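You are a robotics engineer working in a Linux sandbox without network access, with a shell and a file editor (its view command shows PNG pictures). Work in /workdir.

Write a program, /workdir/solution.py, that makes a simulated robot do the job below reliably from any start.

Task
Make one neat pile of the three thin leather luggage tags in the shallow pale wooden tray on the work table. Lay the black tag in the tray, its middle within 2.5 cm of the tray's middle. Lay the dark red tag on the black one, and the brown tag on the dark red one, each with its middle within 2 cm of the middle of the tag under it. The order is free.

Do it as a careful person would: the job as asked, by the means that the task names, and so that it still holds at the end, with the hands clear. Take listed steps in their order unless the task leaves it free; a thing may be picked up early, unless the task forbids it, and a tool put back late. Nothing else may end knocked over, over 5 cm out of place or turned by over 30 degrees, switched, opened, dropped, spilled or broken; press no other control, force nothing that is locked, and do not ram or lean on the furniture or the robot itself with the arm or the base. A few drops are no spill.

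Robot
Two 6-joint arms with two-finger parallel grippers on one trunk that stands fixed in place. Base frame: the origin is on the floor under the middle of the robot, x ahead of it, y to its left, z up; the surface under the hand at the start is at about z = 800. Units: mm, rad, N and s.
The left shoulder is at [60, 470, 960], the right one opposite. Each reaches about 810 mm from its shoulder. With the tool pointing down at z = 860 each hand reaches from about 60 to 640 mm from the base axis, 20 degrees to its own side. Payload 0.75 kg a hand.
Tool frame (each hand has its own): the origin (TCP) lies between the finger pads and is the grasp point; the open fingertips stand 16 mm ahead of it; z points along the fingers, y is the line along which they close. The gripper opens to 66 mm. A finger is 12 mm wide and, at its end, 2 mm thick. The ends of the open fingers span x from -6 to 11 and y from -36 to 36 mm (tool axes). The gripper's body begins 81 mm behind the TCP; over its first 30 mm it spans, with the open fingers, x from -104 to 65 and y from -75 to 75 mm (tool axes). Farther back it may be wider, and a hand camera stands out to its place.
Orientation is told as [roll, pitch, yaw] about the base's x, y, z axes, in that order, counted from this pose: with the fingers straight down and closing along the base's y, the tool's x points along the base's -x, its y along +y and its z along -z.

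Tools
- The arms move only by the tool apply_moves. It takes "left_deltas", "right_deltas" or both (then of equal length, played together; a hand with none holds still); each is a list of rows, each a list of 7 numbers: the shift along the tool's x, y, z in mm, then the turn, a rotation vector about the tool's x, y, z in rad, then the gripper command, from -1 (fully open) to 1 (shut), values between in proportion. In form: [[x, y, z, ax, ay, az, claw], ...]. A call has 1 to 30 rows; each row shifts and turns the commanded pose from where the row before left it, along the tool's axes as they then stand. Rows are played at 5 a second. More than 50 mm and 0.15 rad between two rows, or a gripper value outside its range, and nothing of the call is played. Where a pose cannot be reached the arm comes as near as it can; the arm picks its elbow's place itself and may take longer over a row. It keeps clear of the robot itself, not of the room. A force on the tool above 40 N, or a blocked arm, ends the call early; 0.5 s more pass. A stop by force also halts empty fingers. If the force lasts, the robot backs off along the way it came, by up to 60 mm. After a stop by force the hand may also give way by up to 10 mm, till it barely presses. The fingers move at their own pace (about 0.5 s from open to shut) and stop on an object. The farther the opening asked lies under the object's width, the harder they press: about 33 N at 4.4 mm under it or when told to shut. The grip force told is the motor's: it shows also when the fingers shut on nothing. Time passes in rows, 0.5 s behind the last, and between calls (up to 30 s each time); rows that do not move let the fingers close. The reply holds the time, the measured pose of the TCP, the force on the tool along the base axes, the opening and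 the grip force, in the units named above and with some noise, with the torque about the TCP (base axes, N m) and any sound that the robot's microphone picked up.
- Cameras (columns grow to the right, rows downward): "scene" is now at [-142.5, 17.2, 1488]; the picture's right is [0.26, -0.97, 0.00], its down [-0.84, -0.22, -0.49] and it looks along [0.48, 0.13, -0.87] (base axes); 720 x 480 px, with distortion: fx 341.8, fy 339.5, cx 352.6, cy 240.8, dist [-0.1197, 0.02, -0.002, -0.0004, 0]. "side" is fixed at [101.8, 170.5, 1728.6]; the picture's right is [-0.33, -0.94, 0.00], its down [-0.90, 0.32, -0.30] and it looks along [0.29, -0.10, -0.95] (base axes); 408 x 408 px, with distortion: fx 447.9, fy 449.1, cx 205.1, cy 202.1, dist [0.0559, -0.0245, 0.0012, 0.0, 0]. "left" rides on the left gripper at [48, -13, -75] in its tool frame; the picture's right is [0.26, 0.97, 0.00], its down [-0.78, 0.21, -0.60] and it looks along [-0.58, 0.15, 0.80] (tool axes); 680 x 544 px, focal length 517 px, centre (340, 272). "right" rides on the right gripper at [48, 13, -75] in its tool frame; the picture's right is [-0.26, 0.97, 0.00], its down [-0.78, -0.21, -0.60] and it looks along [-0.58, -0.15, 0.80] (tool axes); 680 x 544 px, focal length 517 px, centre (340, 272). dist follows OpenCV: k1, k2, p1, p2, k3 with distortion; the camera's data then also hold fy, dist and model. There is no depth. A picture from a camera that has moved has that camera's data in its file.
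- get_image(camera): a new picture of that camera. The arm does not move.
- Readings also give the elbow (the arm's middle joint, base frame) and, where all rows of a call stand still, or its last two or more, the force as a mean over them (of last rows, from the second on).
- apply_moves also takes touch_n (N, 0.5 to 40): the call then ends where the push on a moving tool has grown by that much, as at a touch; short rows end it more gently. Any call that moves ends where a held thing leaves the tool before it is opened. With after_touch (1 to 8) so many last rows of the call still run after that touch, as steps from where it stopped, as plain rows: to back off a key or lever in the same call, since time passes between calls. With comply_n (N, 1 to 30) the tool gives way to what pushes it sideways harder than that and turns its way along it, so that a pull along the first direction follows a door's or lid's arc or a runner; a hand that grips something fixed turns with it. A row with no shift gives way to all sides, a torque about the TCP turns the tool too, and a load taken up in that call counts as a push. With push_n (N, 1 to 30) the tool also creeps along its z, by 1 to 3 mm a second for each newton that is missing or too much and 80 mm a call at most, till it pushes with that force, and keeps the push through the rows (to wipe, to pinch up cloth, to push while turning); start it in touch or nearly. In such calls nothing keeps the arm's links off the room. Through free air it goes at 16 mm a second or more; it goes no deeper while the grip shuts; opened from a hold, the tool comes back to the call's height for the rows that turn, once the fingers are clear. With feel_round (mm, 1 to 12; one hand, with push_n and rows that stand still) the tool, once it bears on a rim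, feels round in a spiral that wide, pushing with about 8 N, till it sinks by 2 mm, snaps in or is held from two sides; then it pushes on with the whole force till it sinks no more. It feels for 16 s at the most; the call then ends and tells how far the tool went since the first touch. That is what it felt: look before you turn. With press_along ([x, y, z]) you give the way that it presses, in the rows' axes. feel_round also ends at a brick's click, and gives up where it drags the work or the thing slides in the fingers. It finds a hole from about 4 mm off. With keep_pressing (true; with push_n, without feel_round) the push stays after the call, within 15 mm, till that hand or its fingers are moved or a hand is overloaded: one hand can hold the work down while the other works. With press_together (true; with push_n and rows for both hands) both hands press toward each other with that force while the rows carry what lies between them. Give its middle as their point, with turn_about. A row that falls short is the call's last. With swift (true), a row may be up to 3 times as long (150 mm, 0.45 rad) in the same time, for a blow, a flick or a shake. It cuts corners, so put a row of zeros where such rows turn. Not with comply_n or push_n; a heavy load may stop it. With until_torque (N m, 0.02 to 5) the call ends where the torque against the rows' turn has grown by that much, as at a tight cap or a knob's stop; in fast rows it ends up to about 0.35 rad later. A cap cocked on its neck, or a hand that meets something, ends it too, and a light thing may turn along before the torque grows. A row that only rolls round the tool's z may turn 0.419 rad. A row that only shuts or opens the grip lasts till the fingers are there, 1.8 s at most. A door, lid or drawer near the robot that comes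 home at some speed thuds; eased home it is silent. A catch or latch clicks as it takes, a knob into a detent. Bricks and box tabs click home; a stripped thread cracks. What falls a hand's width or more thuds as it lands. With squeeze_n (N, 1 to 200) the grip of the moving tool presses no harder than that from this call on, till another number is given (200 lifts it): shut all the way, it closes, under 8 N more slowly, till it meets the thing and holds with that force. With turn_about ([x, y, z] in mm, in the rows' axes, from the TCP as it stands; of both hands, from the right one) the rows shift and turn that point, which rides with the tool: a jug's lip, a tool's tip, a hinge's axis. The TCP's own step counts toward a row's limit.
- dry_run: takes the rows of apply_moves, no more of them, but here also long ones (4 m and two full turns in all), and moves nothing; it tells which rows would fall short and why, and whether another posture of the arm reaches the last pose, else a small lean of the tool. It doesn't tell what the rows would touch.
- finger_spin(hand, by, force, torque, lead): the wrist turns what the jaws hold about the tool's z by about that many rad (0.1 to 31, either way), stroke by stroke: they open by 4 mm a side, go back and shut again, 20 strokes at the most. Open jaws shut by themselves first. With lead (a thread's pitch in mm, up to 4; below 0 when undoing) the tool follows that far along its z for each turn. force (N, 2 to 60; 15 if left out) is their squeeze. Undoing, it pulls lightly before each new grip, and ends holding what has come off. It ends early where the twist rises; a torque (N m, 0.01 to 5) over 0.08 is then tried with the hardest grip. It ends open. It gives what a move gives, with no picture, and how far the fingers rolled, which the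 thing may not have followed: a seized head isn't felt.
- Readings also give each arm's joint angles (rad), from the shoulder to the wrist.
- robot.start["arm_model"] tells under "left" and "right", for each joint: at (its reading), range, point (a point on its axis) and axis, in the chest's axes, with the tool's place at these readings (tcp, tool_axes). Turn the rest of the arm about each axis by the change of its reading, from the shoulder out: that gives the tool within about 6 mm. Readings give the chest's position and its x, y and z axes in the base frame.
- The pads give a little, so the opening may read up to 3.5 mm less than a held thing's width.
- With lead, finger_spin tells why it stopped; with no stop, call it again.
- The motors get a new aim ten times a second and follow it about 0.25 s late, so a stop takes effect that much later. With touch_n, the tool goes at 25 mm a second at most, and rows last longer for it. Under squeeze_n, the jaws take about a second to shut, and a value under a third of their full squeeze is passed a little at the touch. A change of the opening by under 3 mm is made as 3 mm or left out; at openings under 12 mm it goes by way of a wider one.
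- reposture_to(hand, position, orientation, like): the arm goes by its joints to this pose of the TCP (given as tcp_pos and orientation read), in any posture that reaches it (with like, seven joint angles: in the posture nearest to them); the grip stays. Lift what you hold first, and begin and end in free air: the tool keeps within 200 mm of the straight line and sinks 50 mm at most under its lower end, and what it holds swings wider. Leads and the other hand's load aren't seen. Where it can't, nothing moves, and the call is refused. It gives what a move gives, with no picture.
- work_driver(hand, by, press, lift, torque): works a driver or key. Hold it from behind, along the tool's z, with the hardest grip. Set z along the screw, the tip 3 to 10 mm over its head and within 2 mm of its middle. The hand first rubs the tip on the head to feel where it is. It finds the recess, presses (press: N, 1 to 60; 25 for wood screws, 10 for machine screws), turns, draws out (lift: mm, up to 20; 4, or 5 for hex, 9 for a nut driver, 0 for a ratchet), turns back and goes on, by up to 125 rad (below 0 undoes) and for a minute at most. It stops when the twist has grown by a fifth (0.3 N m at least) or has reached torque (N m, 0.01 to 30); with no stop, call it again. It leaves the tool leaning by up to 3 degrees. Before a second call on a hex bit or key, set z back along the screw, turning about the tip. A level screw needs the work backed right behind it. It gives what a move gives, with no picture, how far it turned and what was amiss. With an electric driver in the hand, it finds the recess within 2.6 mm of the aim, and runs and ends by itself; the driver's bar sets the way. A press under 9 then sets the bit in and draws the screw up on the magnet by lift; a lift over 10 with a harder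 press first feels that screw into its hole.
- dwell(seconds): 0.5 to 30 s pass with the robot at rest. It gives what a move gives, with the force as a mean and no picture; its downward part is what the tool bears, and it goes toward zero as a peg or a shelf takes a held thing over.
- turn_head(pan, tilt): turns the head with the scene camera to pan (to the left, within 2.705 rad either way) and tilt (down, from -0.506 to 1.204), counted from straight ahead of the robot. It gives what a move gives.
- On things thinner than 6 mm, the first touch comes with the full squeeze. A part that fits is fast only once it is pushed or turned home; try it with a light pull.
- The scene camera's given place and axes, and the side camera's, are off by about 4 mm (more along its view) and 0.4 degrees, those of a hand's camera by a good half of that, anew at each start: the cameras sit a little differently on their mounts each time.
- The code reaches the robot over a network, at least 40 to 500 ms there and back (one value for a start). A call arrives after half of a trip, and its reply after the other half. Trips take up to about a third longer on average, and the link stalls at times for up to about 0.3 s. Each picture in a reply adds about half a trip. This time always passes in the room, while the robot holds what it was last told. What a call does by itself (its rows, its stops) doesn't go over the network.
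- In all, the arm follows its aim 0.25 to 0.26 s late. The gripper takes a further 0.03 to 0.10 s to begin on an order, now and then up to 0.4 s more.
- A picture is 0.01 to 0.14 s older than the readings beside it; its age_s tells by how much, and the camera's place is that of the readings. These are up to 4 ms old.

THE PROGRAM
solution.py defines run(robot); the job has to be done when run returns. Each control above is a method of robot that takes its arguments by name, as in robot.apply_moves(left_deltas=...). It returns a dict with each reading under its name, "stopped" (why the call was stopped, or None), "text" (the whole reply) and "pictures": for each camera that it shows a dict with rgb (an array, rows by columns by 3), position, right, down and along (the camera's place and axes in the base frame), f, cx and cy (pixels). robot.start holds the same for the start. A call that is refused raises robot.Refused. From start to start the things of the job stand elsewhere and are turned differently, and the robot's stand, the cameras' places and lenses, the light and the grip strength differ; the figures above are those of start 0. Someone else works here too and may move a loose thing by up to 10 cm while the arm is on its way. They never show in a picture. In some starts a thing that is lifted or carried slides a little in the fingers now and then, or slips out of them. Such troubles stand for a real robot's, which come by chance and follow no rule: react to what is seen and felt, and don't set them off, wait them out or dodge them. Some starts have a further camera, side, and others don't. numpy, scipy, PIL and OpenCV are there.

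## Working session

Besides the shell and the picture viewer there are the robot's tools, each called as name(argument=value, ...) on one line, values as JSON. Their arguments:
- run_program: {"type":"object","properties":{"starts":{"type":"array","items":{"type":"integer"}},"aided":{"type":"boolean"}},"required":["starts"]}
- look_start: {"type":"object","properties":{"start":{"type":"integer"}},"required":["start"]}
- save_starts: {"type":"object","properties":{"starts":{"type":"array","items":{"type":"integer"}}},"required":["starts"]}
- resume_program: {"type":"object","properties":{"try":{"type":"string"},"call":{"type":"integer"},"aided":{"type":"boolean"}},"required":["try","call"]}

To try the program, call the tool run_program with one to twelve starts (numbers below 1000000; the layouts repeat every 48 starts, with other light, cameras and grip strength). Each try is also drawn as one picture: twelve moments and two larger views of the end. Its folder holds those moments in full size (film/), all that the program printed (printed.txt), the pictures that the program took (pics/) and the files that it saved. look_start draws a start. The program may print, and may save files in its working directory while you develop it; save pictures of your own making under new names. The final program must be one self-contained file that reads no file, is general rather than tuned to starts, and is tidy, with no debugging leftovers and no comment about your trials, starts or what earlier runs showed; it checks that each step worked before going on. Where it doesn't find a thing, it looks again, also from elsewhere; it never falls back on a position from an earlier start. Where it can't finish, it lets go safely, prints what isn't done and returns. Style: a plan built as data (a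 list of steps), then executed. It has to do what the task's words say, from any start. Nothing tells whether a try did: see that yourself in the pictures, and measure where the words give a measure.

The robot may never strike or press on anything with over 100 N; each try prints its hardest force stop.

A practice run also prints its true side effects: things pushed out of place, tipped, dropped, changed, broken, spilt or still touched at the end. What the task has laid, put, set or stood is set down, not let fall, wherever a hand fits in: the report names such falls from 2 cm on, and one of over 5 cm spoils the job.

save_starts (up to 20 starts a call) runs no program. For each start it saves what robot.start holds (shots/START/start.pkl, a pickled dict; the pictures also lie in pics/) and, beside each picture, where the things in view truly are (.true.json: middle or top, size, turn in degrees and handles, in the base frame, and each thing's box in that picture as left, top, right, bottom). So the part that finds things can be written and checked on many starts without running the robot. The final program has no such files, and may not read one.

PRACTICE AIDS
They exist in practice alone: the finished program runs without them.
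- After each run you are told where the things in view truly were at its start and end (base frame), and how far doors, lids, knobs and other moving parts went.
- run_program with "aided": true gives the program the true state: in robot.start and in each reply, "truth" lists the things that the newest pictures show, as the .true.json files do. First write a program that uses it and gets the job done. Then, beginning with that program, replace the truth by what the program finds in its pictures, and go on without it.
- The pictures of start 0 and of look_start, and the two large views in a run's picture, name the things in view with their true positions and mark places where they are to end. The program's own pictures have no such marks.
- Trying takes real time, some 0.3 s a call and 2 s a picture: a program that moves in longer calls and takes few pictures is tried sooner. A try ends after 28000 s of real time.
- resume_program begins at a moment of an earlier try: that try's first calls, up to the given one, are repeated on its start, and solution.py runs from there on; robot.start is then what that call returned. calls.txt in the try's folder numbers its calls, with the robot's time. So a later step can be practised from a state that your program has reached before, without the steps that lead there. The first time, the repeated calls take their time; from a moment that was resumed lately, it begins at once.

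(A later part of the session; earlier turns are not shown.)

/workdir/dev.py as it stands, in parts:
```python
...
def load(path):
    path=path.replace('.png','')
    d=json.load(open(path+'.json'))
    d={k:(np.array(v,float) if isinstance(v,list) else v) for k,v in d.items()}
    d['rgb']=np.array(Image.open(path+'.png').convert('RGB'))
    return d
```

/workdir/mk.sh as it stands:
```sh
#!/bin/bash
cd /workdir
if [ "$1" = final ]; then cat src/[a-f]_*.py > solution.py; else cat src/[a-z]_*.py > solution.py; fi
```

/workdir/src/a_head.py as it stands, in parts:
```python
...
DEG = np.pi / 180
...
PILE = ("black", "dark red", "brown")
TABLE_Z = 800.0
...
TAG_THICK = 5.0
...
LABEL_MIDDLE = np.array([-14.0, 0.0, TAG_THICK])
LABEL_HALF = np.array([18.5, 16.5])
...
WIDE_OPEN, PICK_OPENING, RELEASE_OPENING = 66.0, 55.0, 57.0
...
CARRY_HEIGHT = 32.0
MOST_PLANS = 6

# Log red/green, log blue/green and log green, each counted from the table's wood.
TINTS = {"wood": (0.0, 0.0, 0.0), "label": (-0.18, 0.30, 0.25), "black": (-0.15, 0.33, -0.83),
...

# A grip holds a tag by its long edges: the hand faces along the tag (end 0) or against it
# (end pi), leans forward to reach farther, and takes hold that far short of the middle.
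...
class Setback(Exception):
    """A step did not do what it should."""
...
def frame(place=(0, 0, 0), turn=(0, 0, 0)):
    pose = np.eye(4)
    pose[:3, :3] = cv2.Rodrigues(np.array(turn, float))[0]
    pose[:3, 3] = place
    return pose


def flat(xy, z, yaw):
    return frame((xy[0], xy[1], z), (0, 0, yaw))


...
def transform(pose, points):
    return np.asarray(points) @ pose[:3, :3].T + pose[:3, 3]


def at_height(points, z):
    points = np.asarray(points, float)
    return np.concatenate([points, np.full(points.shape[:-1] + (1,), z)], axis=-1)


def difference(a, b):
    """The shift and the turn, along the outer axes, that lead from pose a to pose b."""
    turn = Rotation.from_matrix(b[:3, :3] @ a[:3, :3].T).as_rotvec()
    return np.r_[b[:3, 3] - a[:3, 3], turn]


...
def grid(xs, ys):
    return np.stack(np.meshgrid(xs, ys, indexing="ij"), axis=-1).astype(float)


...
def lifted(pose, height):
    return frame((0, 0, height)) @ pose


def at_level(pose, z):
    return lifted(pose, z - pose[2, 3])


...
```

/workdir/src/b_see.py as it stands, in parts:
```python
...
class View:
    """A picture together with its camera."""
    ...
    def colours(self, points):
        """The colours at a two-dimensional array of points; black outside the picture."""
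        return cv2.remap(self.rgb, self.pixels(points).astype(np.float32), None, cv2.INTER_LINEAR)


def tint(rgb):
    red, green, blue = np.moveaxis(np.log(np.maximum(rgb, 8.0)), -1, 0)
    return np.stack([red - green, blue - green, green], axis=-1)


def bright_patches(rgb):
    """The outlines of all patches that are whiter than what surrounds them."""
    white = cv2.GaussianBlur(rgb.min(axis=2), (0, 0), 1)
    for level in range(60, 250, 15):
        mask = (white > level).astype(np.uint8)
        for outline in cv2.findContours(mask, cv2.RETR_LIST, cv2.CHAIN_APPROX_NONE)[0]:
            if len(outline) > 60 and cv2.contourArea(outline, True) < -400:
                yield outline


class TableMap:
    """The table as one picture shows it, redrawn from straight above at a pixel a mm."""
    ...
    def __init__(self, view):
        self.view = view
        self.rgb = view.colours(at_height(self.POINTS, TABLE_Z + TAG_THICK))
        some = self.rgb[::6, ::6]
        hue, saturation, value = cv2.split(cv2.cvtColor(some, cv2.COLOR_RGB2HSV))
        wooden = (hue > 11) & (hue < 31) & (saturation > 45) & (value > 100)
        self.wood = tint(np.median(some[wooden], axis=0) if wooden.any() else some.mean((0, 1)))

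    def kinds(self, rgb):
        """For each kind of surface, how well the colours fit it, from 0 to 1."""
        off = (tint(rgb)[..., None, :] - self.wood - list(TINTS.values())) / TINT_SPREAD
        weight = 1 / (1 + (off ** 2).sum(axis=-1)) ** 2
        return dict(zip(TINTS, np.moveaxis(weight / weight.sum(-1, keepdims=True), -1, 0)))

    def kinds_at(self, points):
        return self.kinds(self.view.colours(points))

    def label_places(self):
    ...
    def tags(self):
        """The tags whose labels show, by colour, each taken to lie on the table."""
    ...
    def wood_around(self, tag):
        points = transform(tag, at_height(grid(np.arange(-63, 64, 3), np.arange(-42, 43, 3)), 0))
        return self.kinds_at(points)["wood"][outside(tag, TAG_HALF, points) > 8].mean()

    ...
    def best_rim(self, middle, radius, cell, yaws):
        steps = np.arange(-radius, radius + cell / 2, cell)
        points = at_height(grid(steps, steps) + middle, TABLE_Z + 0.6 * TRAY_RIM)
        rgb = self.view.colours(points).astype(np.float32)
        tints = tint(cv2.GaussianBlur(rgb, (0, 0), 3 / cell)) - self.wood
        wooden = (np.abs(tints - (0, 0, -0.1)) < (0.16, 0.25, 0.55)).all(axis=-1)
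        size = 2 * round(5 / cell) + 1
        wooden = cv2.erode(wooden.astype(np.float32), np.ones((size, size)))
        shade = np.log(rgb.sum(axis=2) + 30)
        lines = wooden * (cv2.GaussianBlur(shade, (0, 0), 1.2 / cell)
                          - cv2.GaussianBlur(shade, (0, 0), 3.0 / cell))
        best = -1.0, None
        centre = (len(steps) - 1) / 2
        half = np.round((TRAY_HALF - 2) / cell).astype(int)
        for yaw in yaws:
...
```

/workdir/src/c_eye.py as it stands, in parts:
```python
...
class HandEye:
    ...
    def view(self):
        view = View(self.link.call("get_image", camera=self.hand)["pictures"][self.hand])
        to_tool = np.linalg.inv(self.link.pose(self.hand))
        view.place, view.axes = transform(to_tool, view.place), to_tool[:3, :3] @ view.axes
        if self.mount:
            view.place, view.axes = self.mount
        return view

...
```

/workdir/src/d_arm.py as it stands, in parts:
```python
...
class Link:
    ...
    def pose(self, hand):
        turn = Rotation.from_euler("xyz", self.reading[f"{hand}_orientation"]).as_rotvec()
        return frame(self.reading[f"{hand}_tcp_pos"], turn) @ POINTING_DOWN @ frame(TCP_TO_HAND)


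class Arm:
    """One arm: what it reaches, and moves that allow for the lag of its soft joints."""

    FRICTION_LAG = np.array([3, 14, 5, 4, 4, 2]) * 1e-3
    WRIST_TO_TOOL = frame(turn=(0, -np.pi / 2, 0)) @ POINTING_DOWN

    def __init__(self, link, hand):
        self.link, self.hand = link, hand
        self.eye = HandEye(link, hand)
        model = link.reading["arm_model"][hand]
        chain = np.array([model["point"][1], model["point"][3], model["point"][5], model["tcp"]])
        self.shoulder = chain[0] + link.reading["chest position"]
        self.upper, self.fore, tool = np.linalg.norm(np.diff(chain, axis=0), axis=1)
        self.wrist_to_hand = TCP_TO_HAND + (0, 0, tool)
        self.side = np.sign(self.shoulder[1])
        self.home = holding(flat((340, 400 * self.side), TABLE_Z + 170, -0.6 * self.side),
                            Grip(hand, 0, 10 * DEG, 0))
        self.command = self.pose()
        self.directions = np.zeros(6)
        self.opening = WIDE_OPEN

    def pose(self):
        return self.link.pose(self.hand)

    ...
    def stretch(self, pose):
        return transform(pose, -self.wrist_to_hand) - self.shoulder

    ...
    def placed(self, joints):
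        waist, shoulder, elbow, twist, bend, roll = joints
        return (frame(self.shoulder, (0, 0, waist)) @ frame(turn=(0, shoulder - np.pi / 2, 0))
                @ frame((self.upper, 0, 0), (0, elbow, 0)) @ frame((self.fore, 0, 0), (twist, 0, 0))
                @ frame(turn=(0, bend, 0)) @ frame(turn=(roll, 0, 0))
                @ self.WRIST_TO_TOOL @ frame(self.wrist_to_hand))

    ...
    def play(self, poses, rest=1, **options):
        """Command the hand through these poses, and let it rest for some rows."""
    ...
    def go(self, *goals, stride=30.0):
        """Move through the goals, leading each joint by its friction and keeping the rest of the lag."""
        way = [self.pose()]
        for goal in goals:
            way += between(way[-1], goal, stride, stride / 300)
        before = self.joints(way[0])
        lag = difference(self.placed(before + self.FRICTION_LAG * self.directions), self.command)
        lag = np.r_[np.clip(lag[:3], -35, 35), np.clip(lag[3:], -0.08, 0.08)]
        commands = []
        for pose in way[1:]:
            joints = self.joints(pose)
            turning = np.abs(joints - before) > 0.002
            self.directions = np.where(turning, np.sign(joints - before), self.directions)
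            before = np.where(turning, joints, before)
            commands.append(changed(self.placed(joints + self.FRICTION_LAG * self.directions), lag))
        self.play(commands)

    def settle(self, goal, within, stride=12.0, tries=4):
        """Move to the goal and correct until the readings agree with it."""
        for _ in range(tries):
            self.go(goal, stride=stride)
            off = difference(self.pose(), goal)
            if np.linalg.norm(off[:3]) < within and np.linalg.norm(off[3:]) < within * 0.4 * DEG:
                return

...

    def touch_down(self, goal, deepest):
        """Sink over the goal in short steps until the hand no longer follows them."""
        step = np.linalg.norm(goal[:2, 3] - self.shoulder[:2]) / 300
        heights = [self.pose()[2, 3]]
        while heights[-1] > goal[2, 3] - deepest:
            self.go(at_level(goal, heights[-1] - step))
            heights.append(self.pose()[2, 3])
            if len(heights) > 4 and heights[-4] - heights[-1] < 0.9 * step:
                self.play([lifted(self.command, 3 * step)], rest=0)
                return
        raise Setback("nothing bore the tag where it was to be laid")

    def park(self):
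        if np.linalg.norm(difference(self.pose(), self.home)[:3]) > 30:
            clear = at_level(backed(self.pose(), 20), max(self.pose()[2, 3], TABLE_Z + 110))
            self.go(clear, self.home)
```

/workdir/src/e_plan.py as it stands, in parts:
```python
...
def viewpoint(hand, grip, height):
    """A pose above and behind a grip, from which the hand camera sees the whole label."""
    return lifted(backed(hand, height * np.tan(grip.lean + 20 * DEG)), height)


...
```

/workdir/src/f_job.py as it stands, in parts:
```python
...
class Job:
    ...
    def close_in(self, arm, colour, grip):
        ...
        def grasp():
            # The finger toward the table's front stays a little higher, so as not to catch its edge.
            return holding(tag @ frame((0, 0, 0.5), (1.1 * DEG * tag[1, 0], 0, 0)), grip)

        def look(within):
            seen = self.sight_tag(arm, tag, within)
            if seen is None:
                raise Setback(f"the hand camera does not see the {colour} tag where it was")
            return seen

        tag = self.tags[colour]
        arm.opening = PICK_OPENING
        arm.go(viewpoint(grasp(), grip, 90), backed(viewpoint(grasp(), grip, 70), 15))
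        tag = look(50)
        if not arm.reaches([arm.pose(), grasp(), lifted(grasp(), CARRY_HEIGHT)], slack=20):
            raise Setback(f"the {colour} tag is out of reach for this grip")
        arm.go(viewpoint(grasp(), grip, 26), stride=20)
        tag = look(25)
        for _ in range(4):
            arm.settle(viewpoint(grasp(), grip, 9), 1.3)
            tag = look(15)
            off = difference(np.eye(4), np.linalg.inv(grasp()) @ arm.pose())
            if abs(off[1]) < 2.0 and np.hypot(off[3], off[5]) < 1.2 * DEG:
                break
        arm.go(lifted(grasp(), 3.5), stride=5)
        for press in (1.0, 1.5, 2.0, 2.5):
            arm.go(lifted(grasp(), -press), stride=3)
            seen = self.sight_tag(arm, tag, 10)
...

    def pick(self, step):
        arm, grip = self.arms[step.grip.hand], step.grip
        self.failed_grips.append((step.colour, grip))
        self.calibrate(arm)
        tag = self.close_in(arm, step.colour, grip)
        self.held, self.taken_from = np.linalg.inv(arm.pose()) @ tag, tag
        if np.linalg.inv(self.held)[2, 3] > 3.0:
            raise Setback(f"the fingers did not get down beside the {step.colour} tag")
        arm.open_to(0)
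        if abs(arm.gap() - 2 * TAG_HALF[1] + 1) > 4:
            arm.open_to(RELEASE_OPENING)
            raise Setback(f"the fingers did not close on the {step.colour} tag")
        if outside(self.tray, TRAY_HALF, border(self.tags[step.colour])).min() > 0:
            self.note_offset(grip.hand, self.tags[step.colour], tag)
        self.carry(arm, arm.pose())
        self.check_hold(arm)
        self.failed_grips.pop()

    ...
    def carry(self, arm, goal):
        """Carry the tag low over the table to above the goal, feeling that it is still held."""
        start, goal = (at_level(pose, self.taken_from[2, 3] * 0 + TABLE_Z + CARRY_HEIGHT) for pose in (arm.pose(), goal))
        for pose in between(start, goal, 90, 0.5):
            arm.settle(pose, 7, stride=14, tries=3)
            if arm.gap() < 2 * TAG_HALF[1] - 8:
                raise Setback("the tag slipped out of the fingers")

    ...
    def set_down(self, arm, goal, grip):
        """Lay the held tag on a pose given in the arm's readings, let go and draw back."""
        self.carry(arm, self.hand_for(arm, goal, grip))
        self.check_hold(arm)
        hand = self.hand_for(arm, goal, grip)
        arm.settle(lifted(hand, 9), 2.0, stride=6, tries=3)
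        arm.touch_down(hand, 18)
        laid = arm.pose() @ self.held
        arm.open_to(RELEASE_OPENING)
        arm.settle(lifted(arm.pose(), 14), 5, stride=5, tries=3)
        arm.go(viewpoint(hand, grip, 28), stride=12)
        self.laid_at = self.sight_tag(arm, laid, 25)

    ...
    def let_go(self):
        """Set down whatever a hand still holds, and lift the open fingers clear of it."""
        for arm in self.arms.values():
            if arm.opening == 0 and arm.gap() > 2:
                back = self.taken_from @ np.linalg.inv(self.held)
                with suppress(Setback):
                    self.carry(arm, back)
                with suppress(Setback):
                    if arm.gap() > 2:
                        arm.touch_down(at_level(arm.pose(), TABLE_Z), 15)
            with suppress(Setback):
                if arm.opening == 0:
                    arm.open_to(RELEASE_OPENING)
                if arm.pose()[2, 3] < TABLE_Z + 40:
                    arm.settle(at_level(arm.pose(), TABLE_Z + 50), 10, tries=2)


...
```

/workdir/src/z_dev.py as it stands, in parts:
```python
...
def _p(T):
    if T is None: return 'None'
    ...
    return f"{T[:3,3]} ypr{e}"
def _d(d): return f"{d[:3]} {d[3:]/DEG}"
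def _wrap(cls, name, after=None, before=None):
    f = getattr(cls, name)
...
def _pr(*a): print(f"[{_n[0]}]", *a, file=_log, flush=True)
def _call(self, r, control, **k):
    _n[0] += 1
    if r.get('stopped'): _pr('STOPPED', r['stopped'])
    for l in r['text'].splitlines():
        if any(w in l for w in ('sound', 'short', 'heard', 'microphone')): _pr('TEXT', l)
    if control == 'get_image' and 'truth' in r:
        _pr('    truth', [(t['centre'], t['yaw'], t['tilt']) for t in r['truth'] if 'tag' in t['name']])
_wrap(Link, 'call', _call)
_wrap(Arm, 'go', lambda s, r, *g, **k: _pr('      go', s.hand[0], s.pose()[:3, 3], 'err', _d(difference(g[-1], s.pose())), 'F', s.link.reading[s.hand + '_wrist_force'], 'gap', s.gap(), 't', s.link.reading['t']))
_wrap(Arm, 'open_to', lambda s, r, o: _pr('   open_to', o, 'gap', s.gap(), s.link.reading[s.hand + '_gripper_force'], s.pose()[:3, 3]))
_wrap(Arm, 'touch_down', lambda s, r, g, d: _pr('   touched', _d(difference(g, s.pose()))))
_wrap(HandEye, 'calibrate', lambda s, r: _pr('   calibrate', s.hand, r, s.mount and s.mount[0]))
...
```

```bash
cd /workdir && python3 - <<'E'
import re
p='src/d_arm.py'; s=open(p).read()
s=s.replace("""        self.directions = np.zeros(6)
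        self.opening = WIDE_OPEN
""","""        self.directions, self.sag = np.zeros(6), np.zeros(6)
        self.touching = False
        self.opening = WIDE_OPEN
""")
s=s.replace("""        lag = difference(self.placed(before + self.FRICTION_LAG * self.directions), self.command)
        lag = np.r_[np.clip(lag[:3], -35, 35), np.clip(lag[3:], -0.08, 0.08)]
""","""        if not self.touching:
            sag = difference(self.placed(before + self.FRICTION_LAG * self.directions), self.command)
            self.sag = np.r_[np.clip(sag[:3], -35, 35), np.clip(sag[3:], -0.08, 0.08)]
        self.touching = False
""")
s=s.replace("self.FRICTION_LAG * self.directions), lag))","self.FRICTION_LAG * self.directions), self.sag))")
s=s.replace("leading each joint by its friction and keeping the rest of the lag","leading each joint by its friction and the hand by its sag")
a=s.index("    def touch_down"); b=s.index("    def park")
s=s[:a]+'''    def touch_down(self, lowest):
        """Sink in short steps, at most to the given height; tell whether the hand came to bear."""
        step = np.linalg.norm(self.pose()[:2, 3] - self.shoulder[:2]) / 300
        lever = np.linalg.norm(self.stretch(self.pose())[:2]) / 1000
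        heights = [self.pose()[2, 3]]
        self.touching = True
        while heights[-1] > lowest and len(heights) < 40:
            self.play([lifted(self.command, -step)], rest=0)
            heights.append(self.pose()[2, 3])
            pushing = self.link.reading[f"{self.hand}_wrist_force"][2] * lever > self.FRICTION_TORQUE
            if pushing and len(heights) > 3 and heights[-4] - heights[-1] < 0.7 * step:
                self.play([lifted(self.command, 3 * step)], rest=0)
                return True
        return False

'''+s[b:]
s=s.replace("    WRIST_TO_TOOL","    FRICTION_TORQUE = 2.4\n    WRIST_TO_TOOL",1)
open(p,'w').write(s)

p='src/f_job.py'; s=open(p).read()
a=s.index("        for _ in range(4):\n            arm.settle(viewpoint(grasp(), grip, 9)"); b=s.index("    def pick")
s=s[:a]+'''        for _ in range(6):
            arm.settle(viewpoint(grasp(), grip, 11), 3.5, tries=2)
            tag = look(15)
            off = difference(np.eye(4), np.linalg.inv(grasp()) @ arm.pose())
            if abs(off[1]) < 2.5 and np.hypot(off[3], off[5]) < 1.6 * DEG:
                arm.go(lifted(grasp(), 3.0), stride=4)
                arm.touch_down(grasp()[2, 3] - 1.5)
                tag = look(15)
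                if (np.linalg.inv(tag) @ arm.pose())[2, 3] < 2.8:
                    return tag
        raise Setback(f"the fingers did not get down beside the {colour} tag")

'''+s[b:]
s=s.replace('''        if np.linalg.inv(self.held)[2, 3] > 3.0:
            raise Setback(f"the fingers did not get down beside the {step.colour} tag")
''','')
s=s.replace("self.taken_from[2, 3] * 0 + ","")
s=s.replace('''        arm.settle(lifted(hand, 9), 2.0, stride=6, tries=3)
        arm.touch_down(hand, 18)
''','''        for height in (14, 7):
            if arm.pose()[2, 3] > hand[2, 3] + height + 3 or height == 7:
                arm.go(lifted(hand, height), stride=5)
        if not arm.touch_down(hand[2, 3] - 18):
            raise Setback("nothing bore the tag where it was to be laid")
''')
s=s.replace("arm.touch_down(at_level(arm.pose(), TABLE_Z), 15)","arm.touch_down(TABLE_Z - 15)")
open(p,'w').write(s)

p='src/z_dev.py'; s=open(p).read()
s=s.replace("""    if control == 'get_image' and 'truth' in r:
        _pr('    truth', [(t['centre'], t['yaw'], t['tilt']) for t in r['truth'] if 'tag' in t['name']])
""","""    if 'truth' in r:
        now = [f"{t['name'][-4:]}{[int(x) for x in t['centre']]} {t['yaw']:.0f} t{t['tilt']}" for t in r['truth'] if 'tag' in t['name']]
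        new = [x for x in now if x not in _last]
        if new: _pr('           truth', *new)
        _last[:] = now
_last = []
""")
s=s.replace("_wrap(Arm, 'touch_down', lambda s, r, g, d: _pr('   touched', _d(difference(g, s.pose()))))",
"""_wrap(Arm, 'touch_down', lambda s, r, l: _pr('   touched', r, s.pose()[:3, 3], 'lowest', round(l, 1)))
_wrap(Arm, 'play', lambda s, r, p, **k: k.get('rest') == 0 and _pr('       sink', s.pose()[:3, 3], 'F', s.link.reading[s.hand + '_wrist_force'], 'tq', round(s.link.reading[s.hand + '_wrist_force'][2] * np.linalg.norm(s.stretch(s.pose())[:2]) / 1000, 1)))
_wrap(Job, 'hand_for', lambda s, r, arm, g, gr: _pr('   hand_for', _p(g), '->', r[:3, 3]))""")
open(p,'w').write(s)
E
sed -i 's/^MOST_PLANS = 6/MOST_PLANS = 12/' src/a_head.py; ./mk.sh
cat > lg <<'E'
#!/bin/bash
# lg RUN [full]
f=$(ls -d /workdir/runs/$1*/log.txt | head -1)
if [ "$2" = full ]; then sed 's/  */ /g' $f | cut -c1-${3:-190}; else grep -v ' go \|rim score\| sink ' $f | sed 's/  */ /g' | cut -c1-190; fi
E
chmod +x lg
cat > t9.py <<'E'
import sys; from dev import *; from solution import *
for f in sys.argv[1:]:
    t=TableMap(View(load(f))); print(f, {c:p[:2,3] for c,p in t.tags().items()}, t.label_places())
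E
ls runs/004_start0/pics/*scene.png; python3 t9.py runs/004_start0/pics/*scene.png
```

```text
runs/004_start0/pics/000_scene.png
runs/004_start0/pics/005_scene.png
runs/004_start0/pics/007_scene.png
runs/004_start0/pics/040_scene.png
runs/004_start0/pics/063_scene.png
runs/004_start0/pics/119_scene.png
runs/004_start0/pics/161_scene.png
runs/004_start0/pics/181_scene.png
runs/004_start0/pics/183_scene.png
runs/004_start0/pics/185_scene.png
runs/004_start0/pics/212_scene.png
runs/004_start0/pics/235_scene.png
runs/004_start0/pics/000_scene.png {'black': array([290. , 128.5]), 'brown': array([455.8, 329. ])} [array([290. , 142.5]), array([522., -60.]), array([456.5, 343. ])]
runs/004_start0/pics/005_scene.png {'black': array([288.1, 128. ]), 'brown': array([453.8, 327.5])} [array([288.5, 142. ]), array([520., -60.]), array([454.5, 341.5]), array([833.8, 576.5])]
runs/004_start0/pics/007_scene.png {'dark red': array([522.5, -74.5]), 'brown': array([456.1, 328. ]), 'black': array([290. , 127.8])} [array([522.5, -60.5]), array([456.5, 342. ]), array([290. , 141.8])]
runs/004_start0/pics/040_scene.png {'dark red': array([522.1, -74.5]), 'brown': array([456.1, 328.3])} [array([522.5, -60.5]), array([456.5, 342.2])]
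runs/004_start0/pics/063_scene.png {'dark red': array([522.6, -74.5]), 'brown': array([455.8, 328. ]), 'black': array([523.9, 113.4])} [array([522.2, -60.5]), array([456.5, 342. ]), array([525. , 127.4])]
runs/004_start0/pics/119_scene.png {'dark red': array([407.1, -60.4]), 'black': array([523.9, 113.3]), 'brown': array([455.8, 328.5])} [array([407.5, -46.4]), array([525. , 127.3]), array([456.5, 342.5])]
runs/004_start0/pics/161_scene.png {'brown': array([456.1, 328.3]), 'black': array([524. , 113.5])} [array([456.5, 342.2]), array([525.1, 127.5])]
runs/004_start0/pics/181_scene.png {'brown': array([455.8, 328.3])} [array([456.5, 342.2]), array([529.5, 123.1])]
runs/004_start0/pics/183_scene.png {'brown': array([454.1, 327.5])} [array([454.5, 341.5]), array([526. , 123.5])]
runs/004_start0/pics/185_scene.png {'dark red': array([522.7, 109.2]), 'brown': array([451.6, 327.5])} [array([524.5, 123. ]), array([452. , 341.5])]
runs/004_start0/pics/212_scene.png {'dark red': array([522.7, 109.1])} [array([524.5, 123. ])]
runs/004_start0/pics/235_scene.png {'brown': array([521. , 110.6])} [array([522.5, 124.5])]
```

```bash
cd /workdir && cat > t10.py <<'E'
import sys; from dev import *; from solution import *
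out=[]
for f in sys.argv[1:]:
    t=TableMap(View(load(f)))
    spots = grid(np.arange(-41, 42, 2), np.arange(-21, 22, 2)).reshape(-1, 2)
    leather = ((np.abs(spots - LABEL_MIDDLE[:2]) > LABEL_HALF + 2).any(axis=1) & (spots[:, 0] + 1.4 * np.abs(spots[:, 1]) < 58))
    spots = at_height(spots[leather], TAG_THICK / 2)
    for place in t.label_places():
        poses = [flat(place, TABLE_Z + TAG_THICK, yaw) @ frame(-LABEL_MIDDLE) for yaw in np.arange(0, 360, 1.5) * DEG]
        kinds = t.kinds_at(np.array([transform(pose, spots) for pose in poses]))
        fits = np.array([kinds[colour].mean(axis=1) for colour in PILE])
        k=fits.sum(0).argmax()
        col=t.view.colours(transform(poses[k],at_height(grid([10,14,18],[-12,0,12]),5))).reshape(-1,3).mean(0)
        print(f[-13:],place,np.round(fits.max(1)*100),round(t.wood_around(poses[k]),2),col,np.round(100*(tint(col)-t.wood)))
        r,c=(place-t.CORNER).astype(int); 
        if 70<r<640 and 70<c<1160: out.append(cv2.resize(t.rgb[r-70:r+70,c-70:c+70],None,fx=2,fy=2))
while len(out)%5: out.append(out[0]*0)
cv2.imwrite('pics/v.png',np.vstack([np.hstack(out[i:i+5]) for i in range(0,len(out),5)])[...,::-1])
E
python3 t10.py runs/004_start0/pics/{005,007,181,185}_scene.png
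```

```text
005_scene.png [288.5 142. ] [78.  1. 20.] 0.8 [86.9 85.4 88. ] [-17.  35. -68.]
005_scene.png [520. -60.] [ 3. 48. 40.] 0.98 [157.3  90.8  93.1] [ 36.  34. -62.]
005_scene.png [454.5 341.5] [ 3.  1. 75.] 0.97 [153.8 113.1  94. ] [ 12.  13. -40.]
005_scene.png [833.8 576.5] [54.  5. 21.] 0.2 [40.9 39.7 39. ] [ -16.   30. -145.]
007_scene.png [522.5 -60.5] [ 3. 51. 39.] 0.98 [159.2  92.1  94. ] [ 36.  33. -62.]
007_scene.png [456.5 342. ] [ 3.  0. 71.] 0.97 [155.9 115.3  96. ] [ 12.  13. -39.]
007_scene.png [290.  141.8] [78.  1. 20.] 0.8 [90.3 89.3 92.1] [-18.  34. -65.]
181_scene.png [456.5 342.2] [ 3.  0. 71.] 0.97 [155.6 114.4  95. ] [ 12.  13. -40.]
181_scene.png [529.5 123.1] [ 6. 39. 45.] 0.77 [169.  104.2 108.2] [ 30.  35. -50.]
185_scene.png [524.5 123. ] [ 4. 65. 28.] 0.85 [159.8  88.3  91.3] [ 40.  36. -63.]
185_scene.png [452.  341.5] [ 2.  0. 82.] 0.97 [147.8 105.9  84.1] [ 14.   9. -45.]
```

View /workdir/pics/v.png

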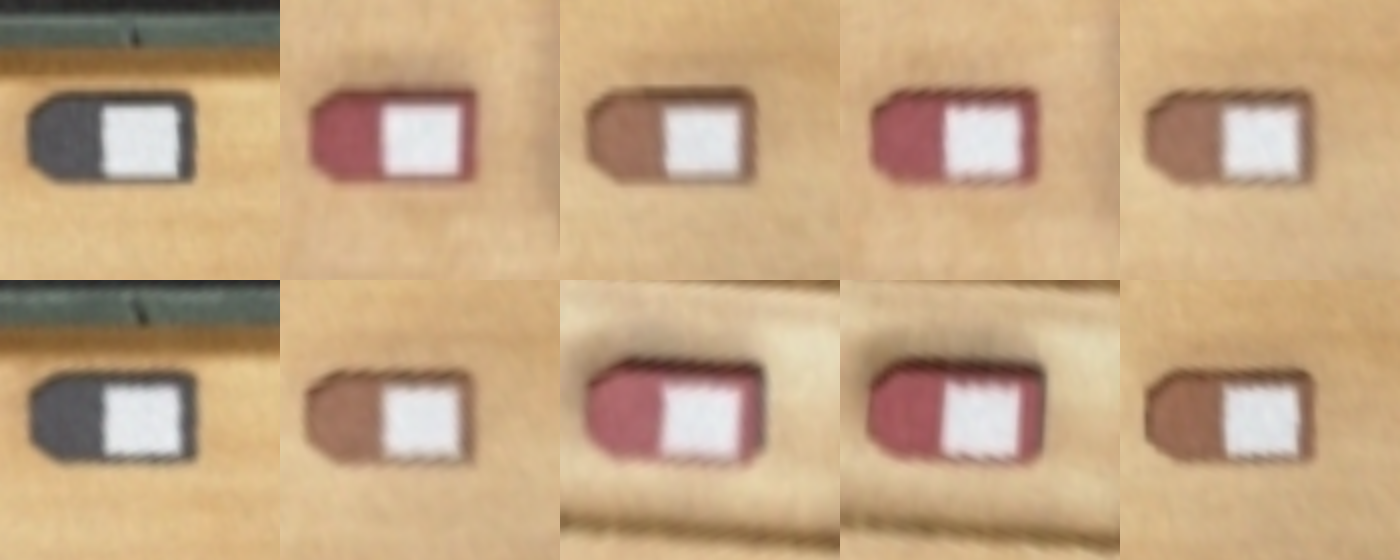

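```bash
cd /workdir && cat t4.py summ.py dev.py; cat > t11.py <<'E'
import sys,glob; from dev import *; from solution import *
D={}
for f in sorted(glob.glob('shots/*/pics/*scene.png')+glob.glob('shots/*/pics/*side.png')+glob.glob('runs/004*/pics/*scene.png')):
    t=TableMap(View(load(f)))
    w=np.exp([t.wood[0]+t.wood[2],t.wood[2],t.wood[1]+t.wood[2]])
    D.setdefault('wood',[]).append(w)
    spots = grid(np.arange(-41, 42, 2), np.arange(-21, 22, 2)).reshape(-1, 2)
    leather = ((np.abs(spots - LABEL_MIDDLE[:2]) > LABEL_HALF + 2).any(axis=1) & (spots[:, 0] + 1.4 * np.abs(spots[:, 1]) < 58))
    spots = at_height(spots[leather], TAG_THICK / 2)
    for place in t.label_places():
        poses = [flat(place, TABLE_Z + TAG_THICK, yaw) @ frame(-LABEL_MIDDLE) for yaw in np.arange(0, 360, 1.5) * DEG]
        kinds = t.kinds_at(np.array([transform(pose, spots) for pose in poses]))
        fits = np.array([kinds[colour].mean(axis=1) for colour in PILE])
        k=fits.sum(0).argmax()
        if t.wood_around(poses[k])<0.35 or fits.sum(0).max()<0.75: continue
        col=t.view.colours(transform(poses[k],at_height(grid([10,14,18,25],[-12,0,12]),5))).reshape(-1,3).mean(0)
        lab=t.view.colours(transform(poses[k],at_height(grid([-20,-14,-8],[-8,0,8]),5))).reshape(-1,3).mean(0)
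        for name,c in (('tag',col),('label',lab)):
            n=c/w*(210,175,125)
            D.setdefault(name,[]).append([n[0]-n[1],n[2]-n[1],n[1],'side' in f])
print(np.mean(D['wood'],0),np.std(D['wood'],0),np.min(D['wood'],0),np.max(D['wood'],0))
T=np.array(D['tag'])
for name,m in (('black',T[:,0]<20),('red',(T[:,0]>20)&(T[:,1]>-0.2*T[:,0])),('brown',(T[:,0]>20)&(T[:,1]<=-0.2*T[:,0]))):
  for sd in (0,1):
    x=T[m&(T[:,3]==sd)][:,:3]; print(name,sd,len(x),x.mean(0),x.std(0),x.min(0),x.max(0))
x=np.array(D['label'])[:,:3]; print('label',x.mean(0),x.std(0),x.min(0),x.max(0))
E
python3 t11.py
```

```text
import pickle,time,sys
from summ import things
exec(open('src/a_head.py').read()+open('src/b_see.py').read())
np.set_printoptions(suppress=True,precision=0,linewidth=200)
for n in range(20):
    s=pickle.load(open(f'shots/{n}/start.pkl','rb'))
    T=things(n); tray=[t for t in T if t['name']=='leather tag tray'][0]
    tt=np.array([t['centre'][:2] for t in T if t['name']=='leather luggage tag'])
    t0=time.time();m=TableMap(View(s['pictures'][sys.argv[1]])); tags=m.tags(); t1=time.time();tr=m.tray()
    o=''
    for c in PILE:
        if c in tags:
            d=tags[c][:2,3]-tt; k=np.linalg.norm(d,axis=1).argmin(); o+=f' {k}{d[k]} {yaw_of(tags[c])/DEG:.0f}'
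        else: o+=' none'
    print(n,o,'| tray',tr[:2,3]-tray['centre'][:2],round((yaw_of(tr)/DEG-tray['yaw']+90)%180-90),round(float(m.score),4),round(t1-t0,1),round(time.time()-t1,1))
import pickle,json,glob,sys,os
import numpy as np
def things(n):
    out={}
    for f in glob.glob(f'shots/{n}/pics/*.true.json'):
        for t in json.load(open(f))['things']:
            out[(t['name'],tuple(t.get('centre',t.get('top',[]))))]=t
    return list(out.values())
if __name__=='__main__':
  for n in sorted(int(x) for x in os.listdir('shots')):
    s=pickle.load(open(f'shots/{n}/start.pkl','rb'))
    print(n,list(s['pictures']),s['left_tcp_pos'],s['left_orientation'],s['right_tcp_pos'],s['right_orientation'],s['head pan, tilt'],s['chest position'],s['pictures']['scene']['position'],s['pictures']['scene']['f'],s['pictures']['scene']['rgb'].shape,s['pictures']['left']['f'])
    T=things(n)
    for t in T:
        if 'tag' in t['name']: print('    ',t['name'],t['centre'],t['size'],t['yaw'],t['foot_top_z'])
    print('     others:',[(t['name'],t['centre'][:2]) for t in T if 'tag' not in t['name'] and 'drawer' not in t['name']])
import json,numpy as np,cv2
from PIL import Image
from scipy.spatial.transform import Rotation as Rot
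from scipy.ndimage import map_coordinates
np.set_printoptions(suppress=True,precision=2,linewidth=200)
def load(path):
    path=path.replace('.png','')
    d=json.load(open(path+'.json'))
    d={k:(np.array(v,float) if isinstance(v,list) else v) for k,v in d.items()}
    d['rgb']=np.array(Image.open(path+'.png').convert('RGB'))
    return d
[208.1 168.5 113.9] [21.2 21.8 20.4] [165. 129.  77.] [252. 230. 169.]
black 0 26 [ 1.7  1.3 88.6] [2.9 3.2 7.2] [-1.2 -8.4 72.9] [ 10.5   6.7 102.8]
black 1 18 [-0.6  6.1 83.8] [2.  3.2 9.7] [-3.1 -1.4 69.1] [  4.2  12.2 105.8]
red 0 29 [75.2  0.3 86. ] [ 6.4  2.5 11.7] [64.3 -8.6 55.6] [ 88.9   5.1 107. ]
red 1 20 [77.7  4.4 77.3] [12.4  1.7  7.8] [27.1  1.8 58.1] [87.4  8.5 92.2]
brown 0 27 [ 46.9 -26.3 117.3] [6.9 4.7 9.1] [ 34.6 -34.7  97.6] [ 57.6 -19.2 139.5]
brown 1 17 [ 47.3 -23.3 114.7] [ 4.3  3.7 11.4] [ 37.8 -32.2  99.5] [ 56.2 -15.3 136.8]
label [ -9.6  17.7 255.9] [10.8 19.2 29.8] [-33.7 -50.6 177.8] [ 34.6  70.4 325.3]
```

```bash
cd /workdir && python3 t4.py scene > /tmp/old_scene.txt; python3 - <<'E'
p='src/a_head.py'; s=open(p).read()
a=s.index("# Log red/green"); b=s.index("# A grip holds")
s=s[:a]+'''# Red minus green, blue minus green and green, in a picture balanced to give the table this colour.
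WOOD_COLOUR = np.array([210, 175, 125], np.float32)
TINTS = {"black": (1, 3, 86), "dark red": (76, 2, 82), "brown": (47, -25, 116),
         "label": (-10, 18, 250), "lit wood": (35, -50, 180), "shaded wood": (27, -42, 120)}
TINT_SPREAD = np.array([10, 8, 30], np.float32)

'''+s[b:]
open(p,'w').write(s)
p='src/b_see.py'; s=open(p).read()
a=s.index("def tint(rgb)"); b=s.index("def bright_patches")
s=s[:a]+s[b:]
s=s.replace("self.wood = tint(np.median(some[wooden], axis=0) if wooden.any() else some.mean((0, 1)))","self.balance = WOOD_COLOUR / np.median(some[wooden], axis=0) if wooden.any() else 1.0")
a=s.index("        off = (tint(rgb)"); b=s.index("    def kinds_at")
s=s[:a]+'''        tints = (rgb * self.balance) @ [[1, 0, 0], [-1, -1, 1], [0, 1, 0]]
        weights = {kind: (1 + (((tints - tint) / TINT_SPREAD) ** 2).sum(axis=-1)) ** -2
                   for kind, tint in TINTS.items()}
        total = sum(weights.values())
        weights["wood"] = weights["lit wood"] + weights["shaded wood"]
        return {kind: weight / total for kind, weight in weights.items()}

'''+s[b:]
s=s.replace('''        tints = tint(cv2.GaussianBlur(rgb, (0, 0), 3 / cell)) - self.wood
        wooden = (np.abs(tints - (0, 0, -0.1)) < (0.16, 0.25, 0.55)).all(axis=-1)
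''','''        wooden = self.kinds(cv2.GaussianBlur(rgb, (0, 0), 3 / cell))["wood"] > 0.5
''')
open(p,'w').write(s)
E
./mk.sh; python3 t4.py scene > /tmp/new_scene.txt; paste -d'\n' /tmp/old_scene.txt /tmp/new_scene.txt | sed 's/  */ /g';  python3 t9.py runs/004_start0/pics/*scene.png | cut -d'}' -f1
```

```text
0 0[ 1. -0.] -90 none 2[1. 1.] -93 | tray [ 1. -1.] 0 0.0392 0.3 0.5
0 0[ 1. -0.] -90 1[ 4. -2.] -90 2[1. 1.] -92 | tray [ 1. -1.] 0 0.0392 0.2 0.6
1 0[8. 4.] -90 1[10. -2.] -90 2[6. 5.] -90 | tray [6. 2.] 0 0.029 0.3 0.6
1 0[8. 4.] -90 1[10. -2.] -90 2[5. 5.] -92 | tray [9. 2.] -1 0.0284 0.3 0.6
2 0[5. 7.] -90 1[6. 6.] -90 2[ 7. 10.] -92 | tray [6. 5.] 0 0.0236 0.2 0.6
2 0[5. 7.] -90 1[6. 6.] -90 2[ 8. 10.] -90 | tray [6. 6.] 0 0.0249 0.2 0.6
3 0[2. 1.] -88 1[3. 3.] -92 2[ 2. -2.] -90 | tray [-0. -2.] 0 0.0385 0.2 0.6
3 0[2. 1.] -88 1[3. 2.] -90 2[ 2. -2.] -90 | tray [-0. -2.] 0 0.0385 0.2 0.6
4 0[ 2. -2.] -90 none 2[ 4. -0.] -90 | tray [-0. -5.] 0 0.0406 0.2 0.5
4 0[ 2. -2.] -90 none 2[ 4. -0.] -90 | tray [ 1. -4.] -1 0.0476 0.2 0.6
5 0[-4. 1.] -92 1[-6. 3.] -92 2[-4. 1.] -92 | tray [-7. 1.] 0 0.0346 0.2 0.5
5 0[-4. 0.] -90 1[-5. 3.] -88 2[-4. 1.] -92 | tray [-7. 1.] 0 0.0346 0.2 0.6
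6 0[1. 0.] -92 1[ 2. -0.] -90 2[-1. 0.] -90 | tray [-0. 1.] 0 0.0511 0.2 0.5
6 0[1. 0.] -90 1[ 2. -0.] -88 2[-1. 1.] -92 | tray [-1. 1.] 0 0.0664 0.2 0.7
7 0[-4. 1.] -90 1[-4. 4.] -92 2[-3. -1.] -92 | tray [-9. -0.] -1 0.0615 0.3 0.5
7 0[-4. 1.] -90 1[-4. 4.] -92 2[-3. -1.] -92 | tray [-9. -1.] -1 0.0618 0.3 0.6
8 0[1. 6.] -92 1[2. 6.] -92 2[1. 7.] -92 | tray [ 6. 10.] 0 0.0333 0.2 0.6
8 0[1. 6.] -92 1[2. 6.] -92 2[1. 6.] -90 | tray [-0. 9.] 0 0.0425 0.2 0.6
9 0[-0. -3.] -90 1[ 0. -4.] -90 2[-1. -2.] -92 | tray [-5. 24.] -2 0.0223 0.2 0.6
9 0[-0. -3.] -88 1[ 0. -4.] -90 2[-0. -2.] -90 | tray [-1. -4.] 0 0.022 0.3 0.7
10 0[-6. 8.] -92 1[-8. 9.] -92 2[-5. 6.] -93 | tray [-3. 6.] 0 0.0431 0.3 0.5
10 0[-6. 8.] -92 1[-8. 8.] -90 2[-5. 6.] -93 | tray [-9. 6.] 0 0.0484 0.3 0.7
11 0[ -8. -10.] -90 1[ -8. -10.] -90 2[ -9. -12.] -92 | tray [-12. -14.] 0 0.0318 0.2 0.5
11 0[ -8. -10.] -90 1[ -8. -10.] -90 2[ -9. -12.] -90 | tray [-12. -14.] 0 0.0318 0.2 0.6
12 0[5. 5.] -92 1[9. 1.] -88 2[4. 6.] -90 | tray [10. 6.] 0 0.0371 0.3 0.5
12 0[5. 5.] -92 1[9. 1.] -88 2[4. 6.] -90 | tray [10. 5.] 0 0.0327 0.2 0.7
13 0[ 3. -6.] -92 1[ 3. -6.] -90 2[ 3. -5.] -93 | tray [10. -6.] 0 0.0363 0.3 0.5
13 0[ 3. -6.] -92 1[ 3. -6.] -92 2[ 4. -5.] -92 | tray [ 2. -7.] 0 0.0485 0.3 0.7
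14 0[ 1. -3.] -92 1[-1. -4.] -90 2[ 2. -3.] -92 | tray [-2. -7.] 0 0.0482 0.2 0.6
14 0[ 1. -3.] -92 1[-1. -4.] -90 2[ 2. -3.] -90 | tray [-2. -6.] 0 0.0512 0.2 0.7
15 0[-9. 2.] -92 1[-9. 4.] -90 2[-12. 1.] -92 | tray [-8. 8.] 0 0.0433 0.2 0.6
15 0[-9. 2.] -90 1[-9. 4.] -90 2[-12. 1.] -90 | tray [-16. 6.] 0 0.0535 0.2 0.6
16 0[ 3. -5.] -90 1[ 4. -4.] -88 2[ 0. -5.] -93 | tray [-7. -2.] 0 0.0267 0.3 0.6
16 0[ 3. -5.] -90 1[ 4. -4.] -90 2[ 1. -6.] -90 | tray [-1. -4.] 0 0.0435 0.3 0.6
17 0[-10. -6.] -90 1[-9. -5.] -88 2[-15. -7.] -92 | tray [-16. -8.] 0 0.0217 0.2 0.6
17 0[-10. -6.] -90 1[-9. -5.] -88 2[-14. -7.] -88 | tray [-16. -7.] 0 0.0225 0.2 0.6
18 0[13. -3.] -90 1[13. -4.] -92 2[12. -2.] -90 | tray [20. -2.] 0 0.0207 0.2 0.6
18 0[13. -3.] -90 1[13. -4.] -90 2[12. -2.] -90 | tray [ 9. -2.] 2 0.0221 0.2 0.6
19 0[ 0. -1.] -90 1[ 2. -1.] -92 2[ 0. -1.] -92 | tray [-1. -3.] 0 0.0305 0.3 0.6
19 0[ 0. -1.] -90 1[ 2. -1.] -90 2[ 0. -1.] -92 | tray [-0. -3.] 0 0.0317 0.3 0.6
runs/004_start0/pics/000_scene.png {'black': array([290. , 128.5]), 'dark red': array([522., -74.]), 'brown': array([456.1, 329. ])
runs/004_start0/pics/005_scene.png {'black': array([288.1, 128. ]), 'dark red': array([520., -74.]), 'brown': array([454.1, 327.5])
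runs/004_start0/pics/007_scene.png {'dark red': array([522.5, -74.5]), 'brown': array([456.5, 328. ]), 'black': array([290. , 127.8])
runs/004_start0/pics/040_scene.png {'dark red': array([522.5, -74.5]), 'brown': array([456.5, 328.2])
runs/004_start0/pics/063_scene.png {'dark red': array([522.6, -74.5]), 'brown': array([456.1, 328. ]), 'black': array([524.2, 113.4])
runs/004_start0/pics/119_scene.png {'dark red': array([406.8, -60.4]), 'black': array([524.3, 113.3]), 'brown': array([456.1, 328.5])
runs/004_start0/pics/161_scene.png {'brown': array([456.5, 328.2]), 'black': array([524.4, 113.5])
runs/004_start0/pics/181_scene.png {'brown': array([456.1, 328.3]), 'dark red': array([528.4, 109.1])
runs/004_start0/pics/183_scene.png {'brown': array([454.5, 327.5]), 'dark red': array([524.9, 109.5])
runs/004_start0/pics/185_scene.png {'dark red': array([523. , 109.1]), 'brown': array([451.6, 327.5])
runs/004_start0/pics/212_scene.png {'dark red': array([523.4, 109. ])
runs/004_start0/pics/235_scene.png {'brown': array([521.4, 110.5])
```

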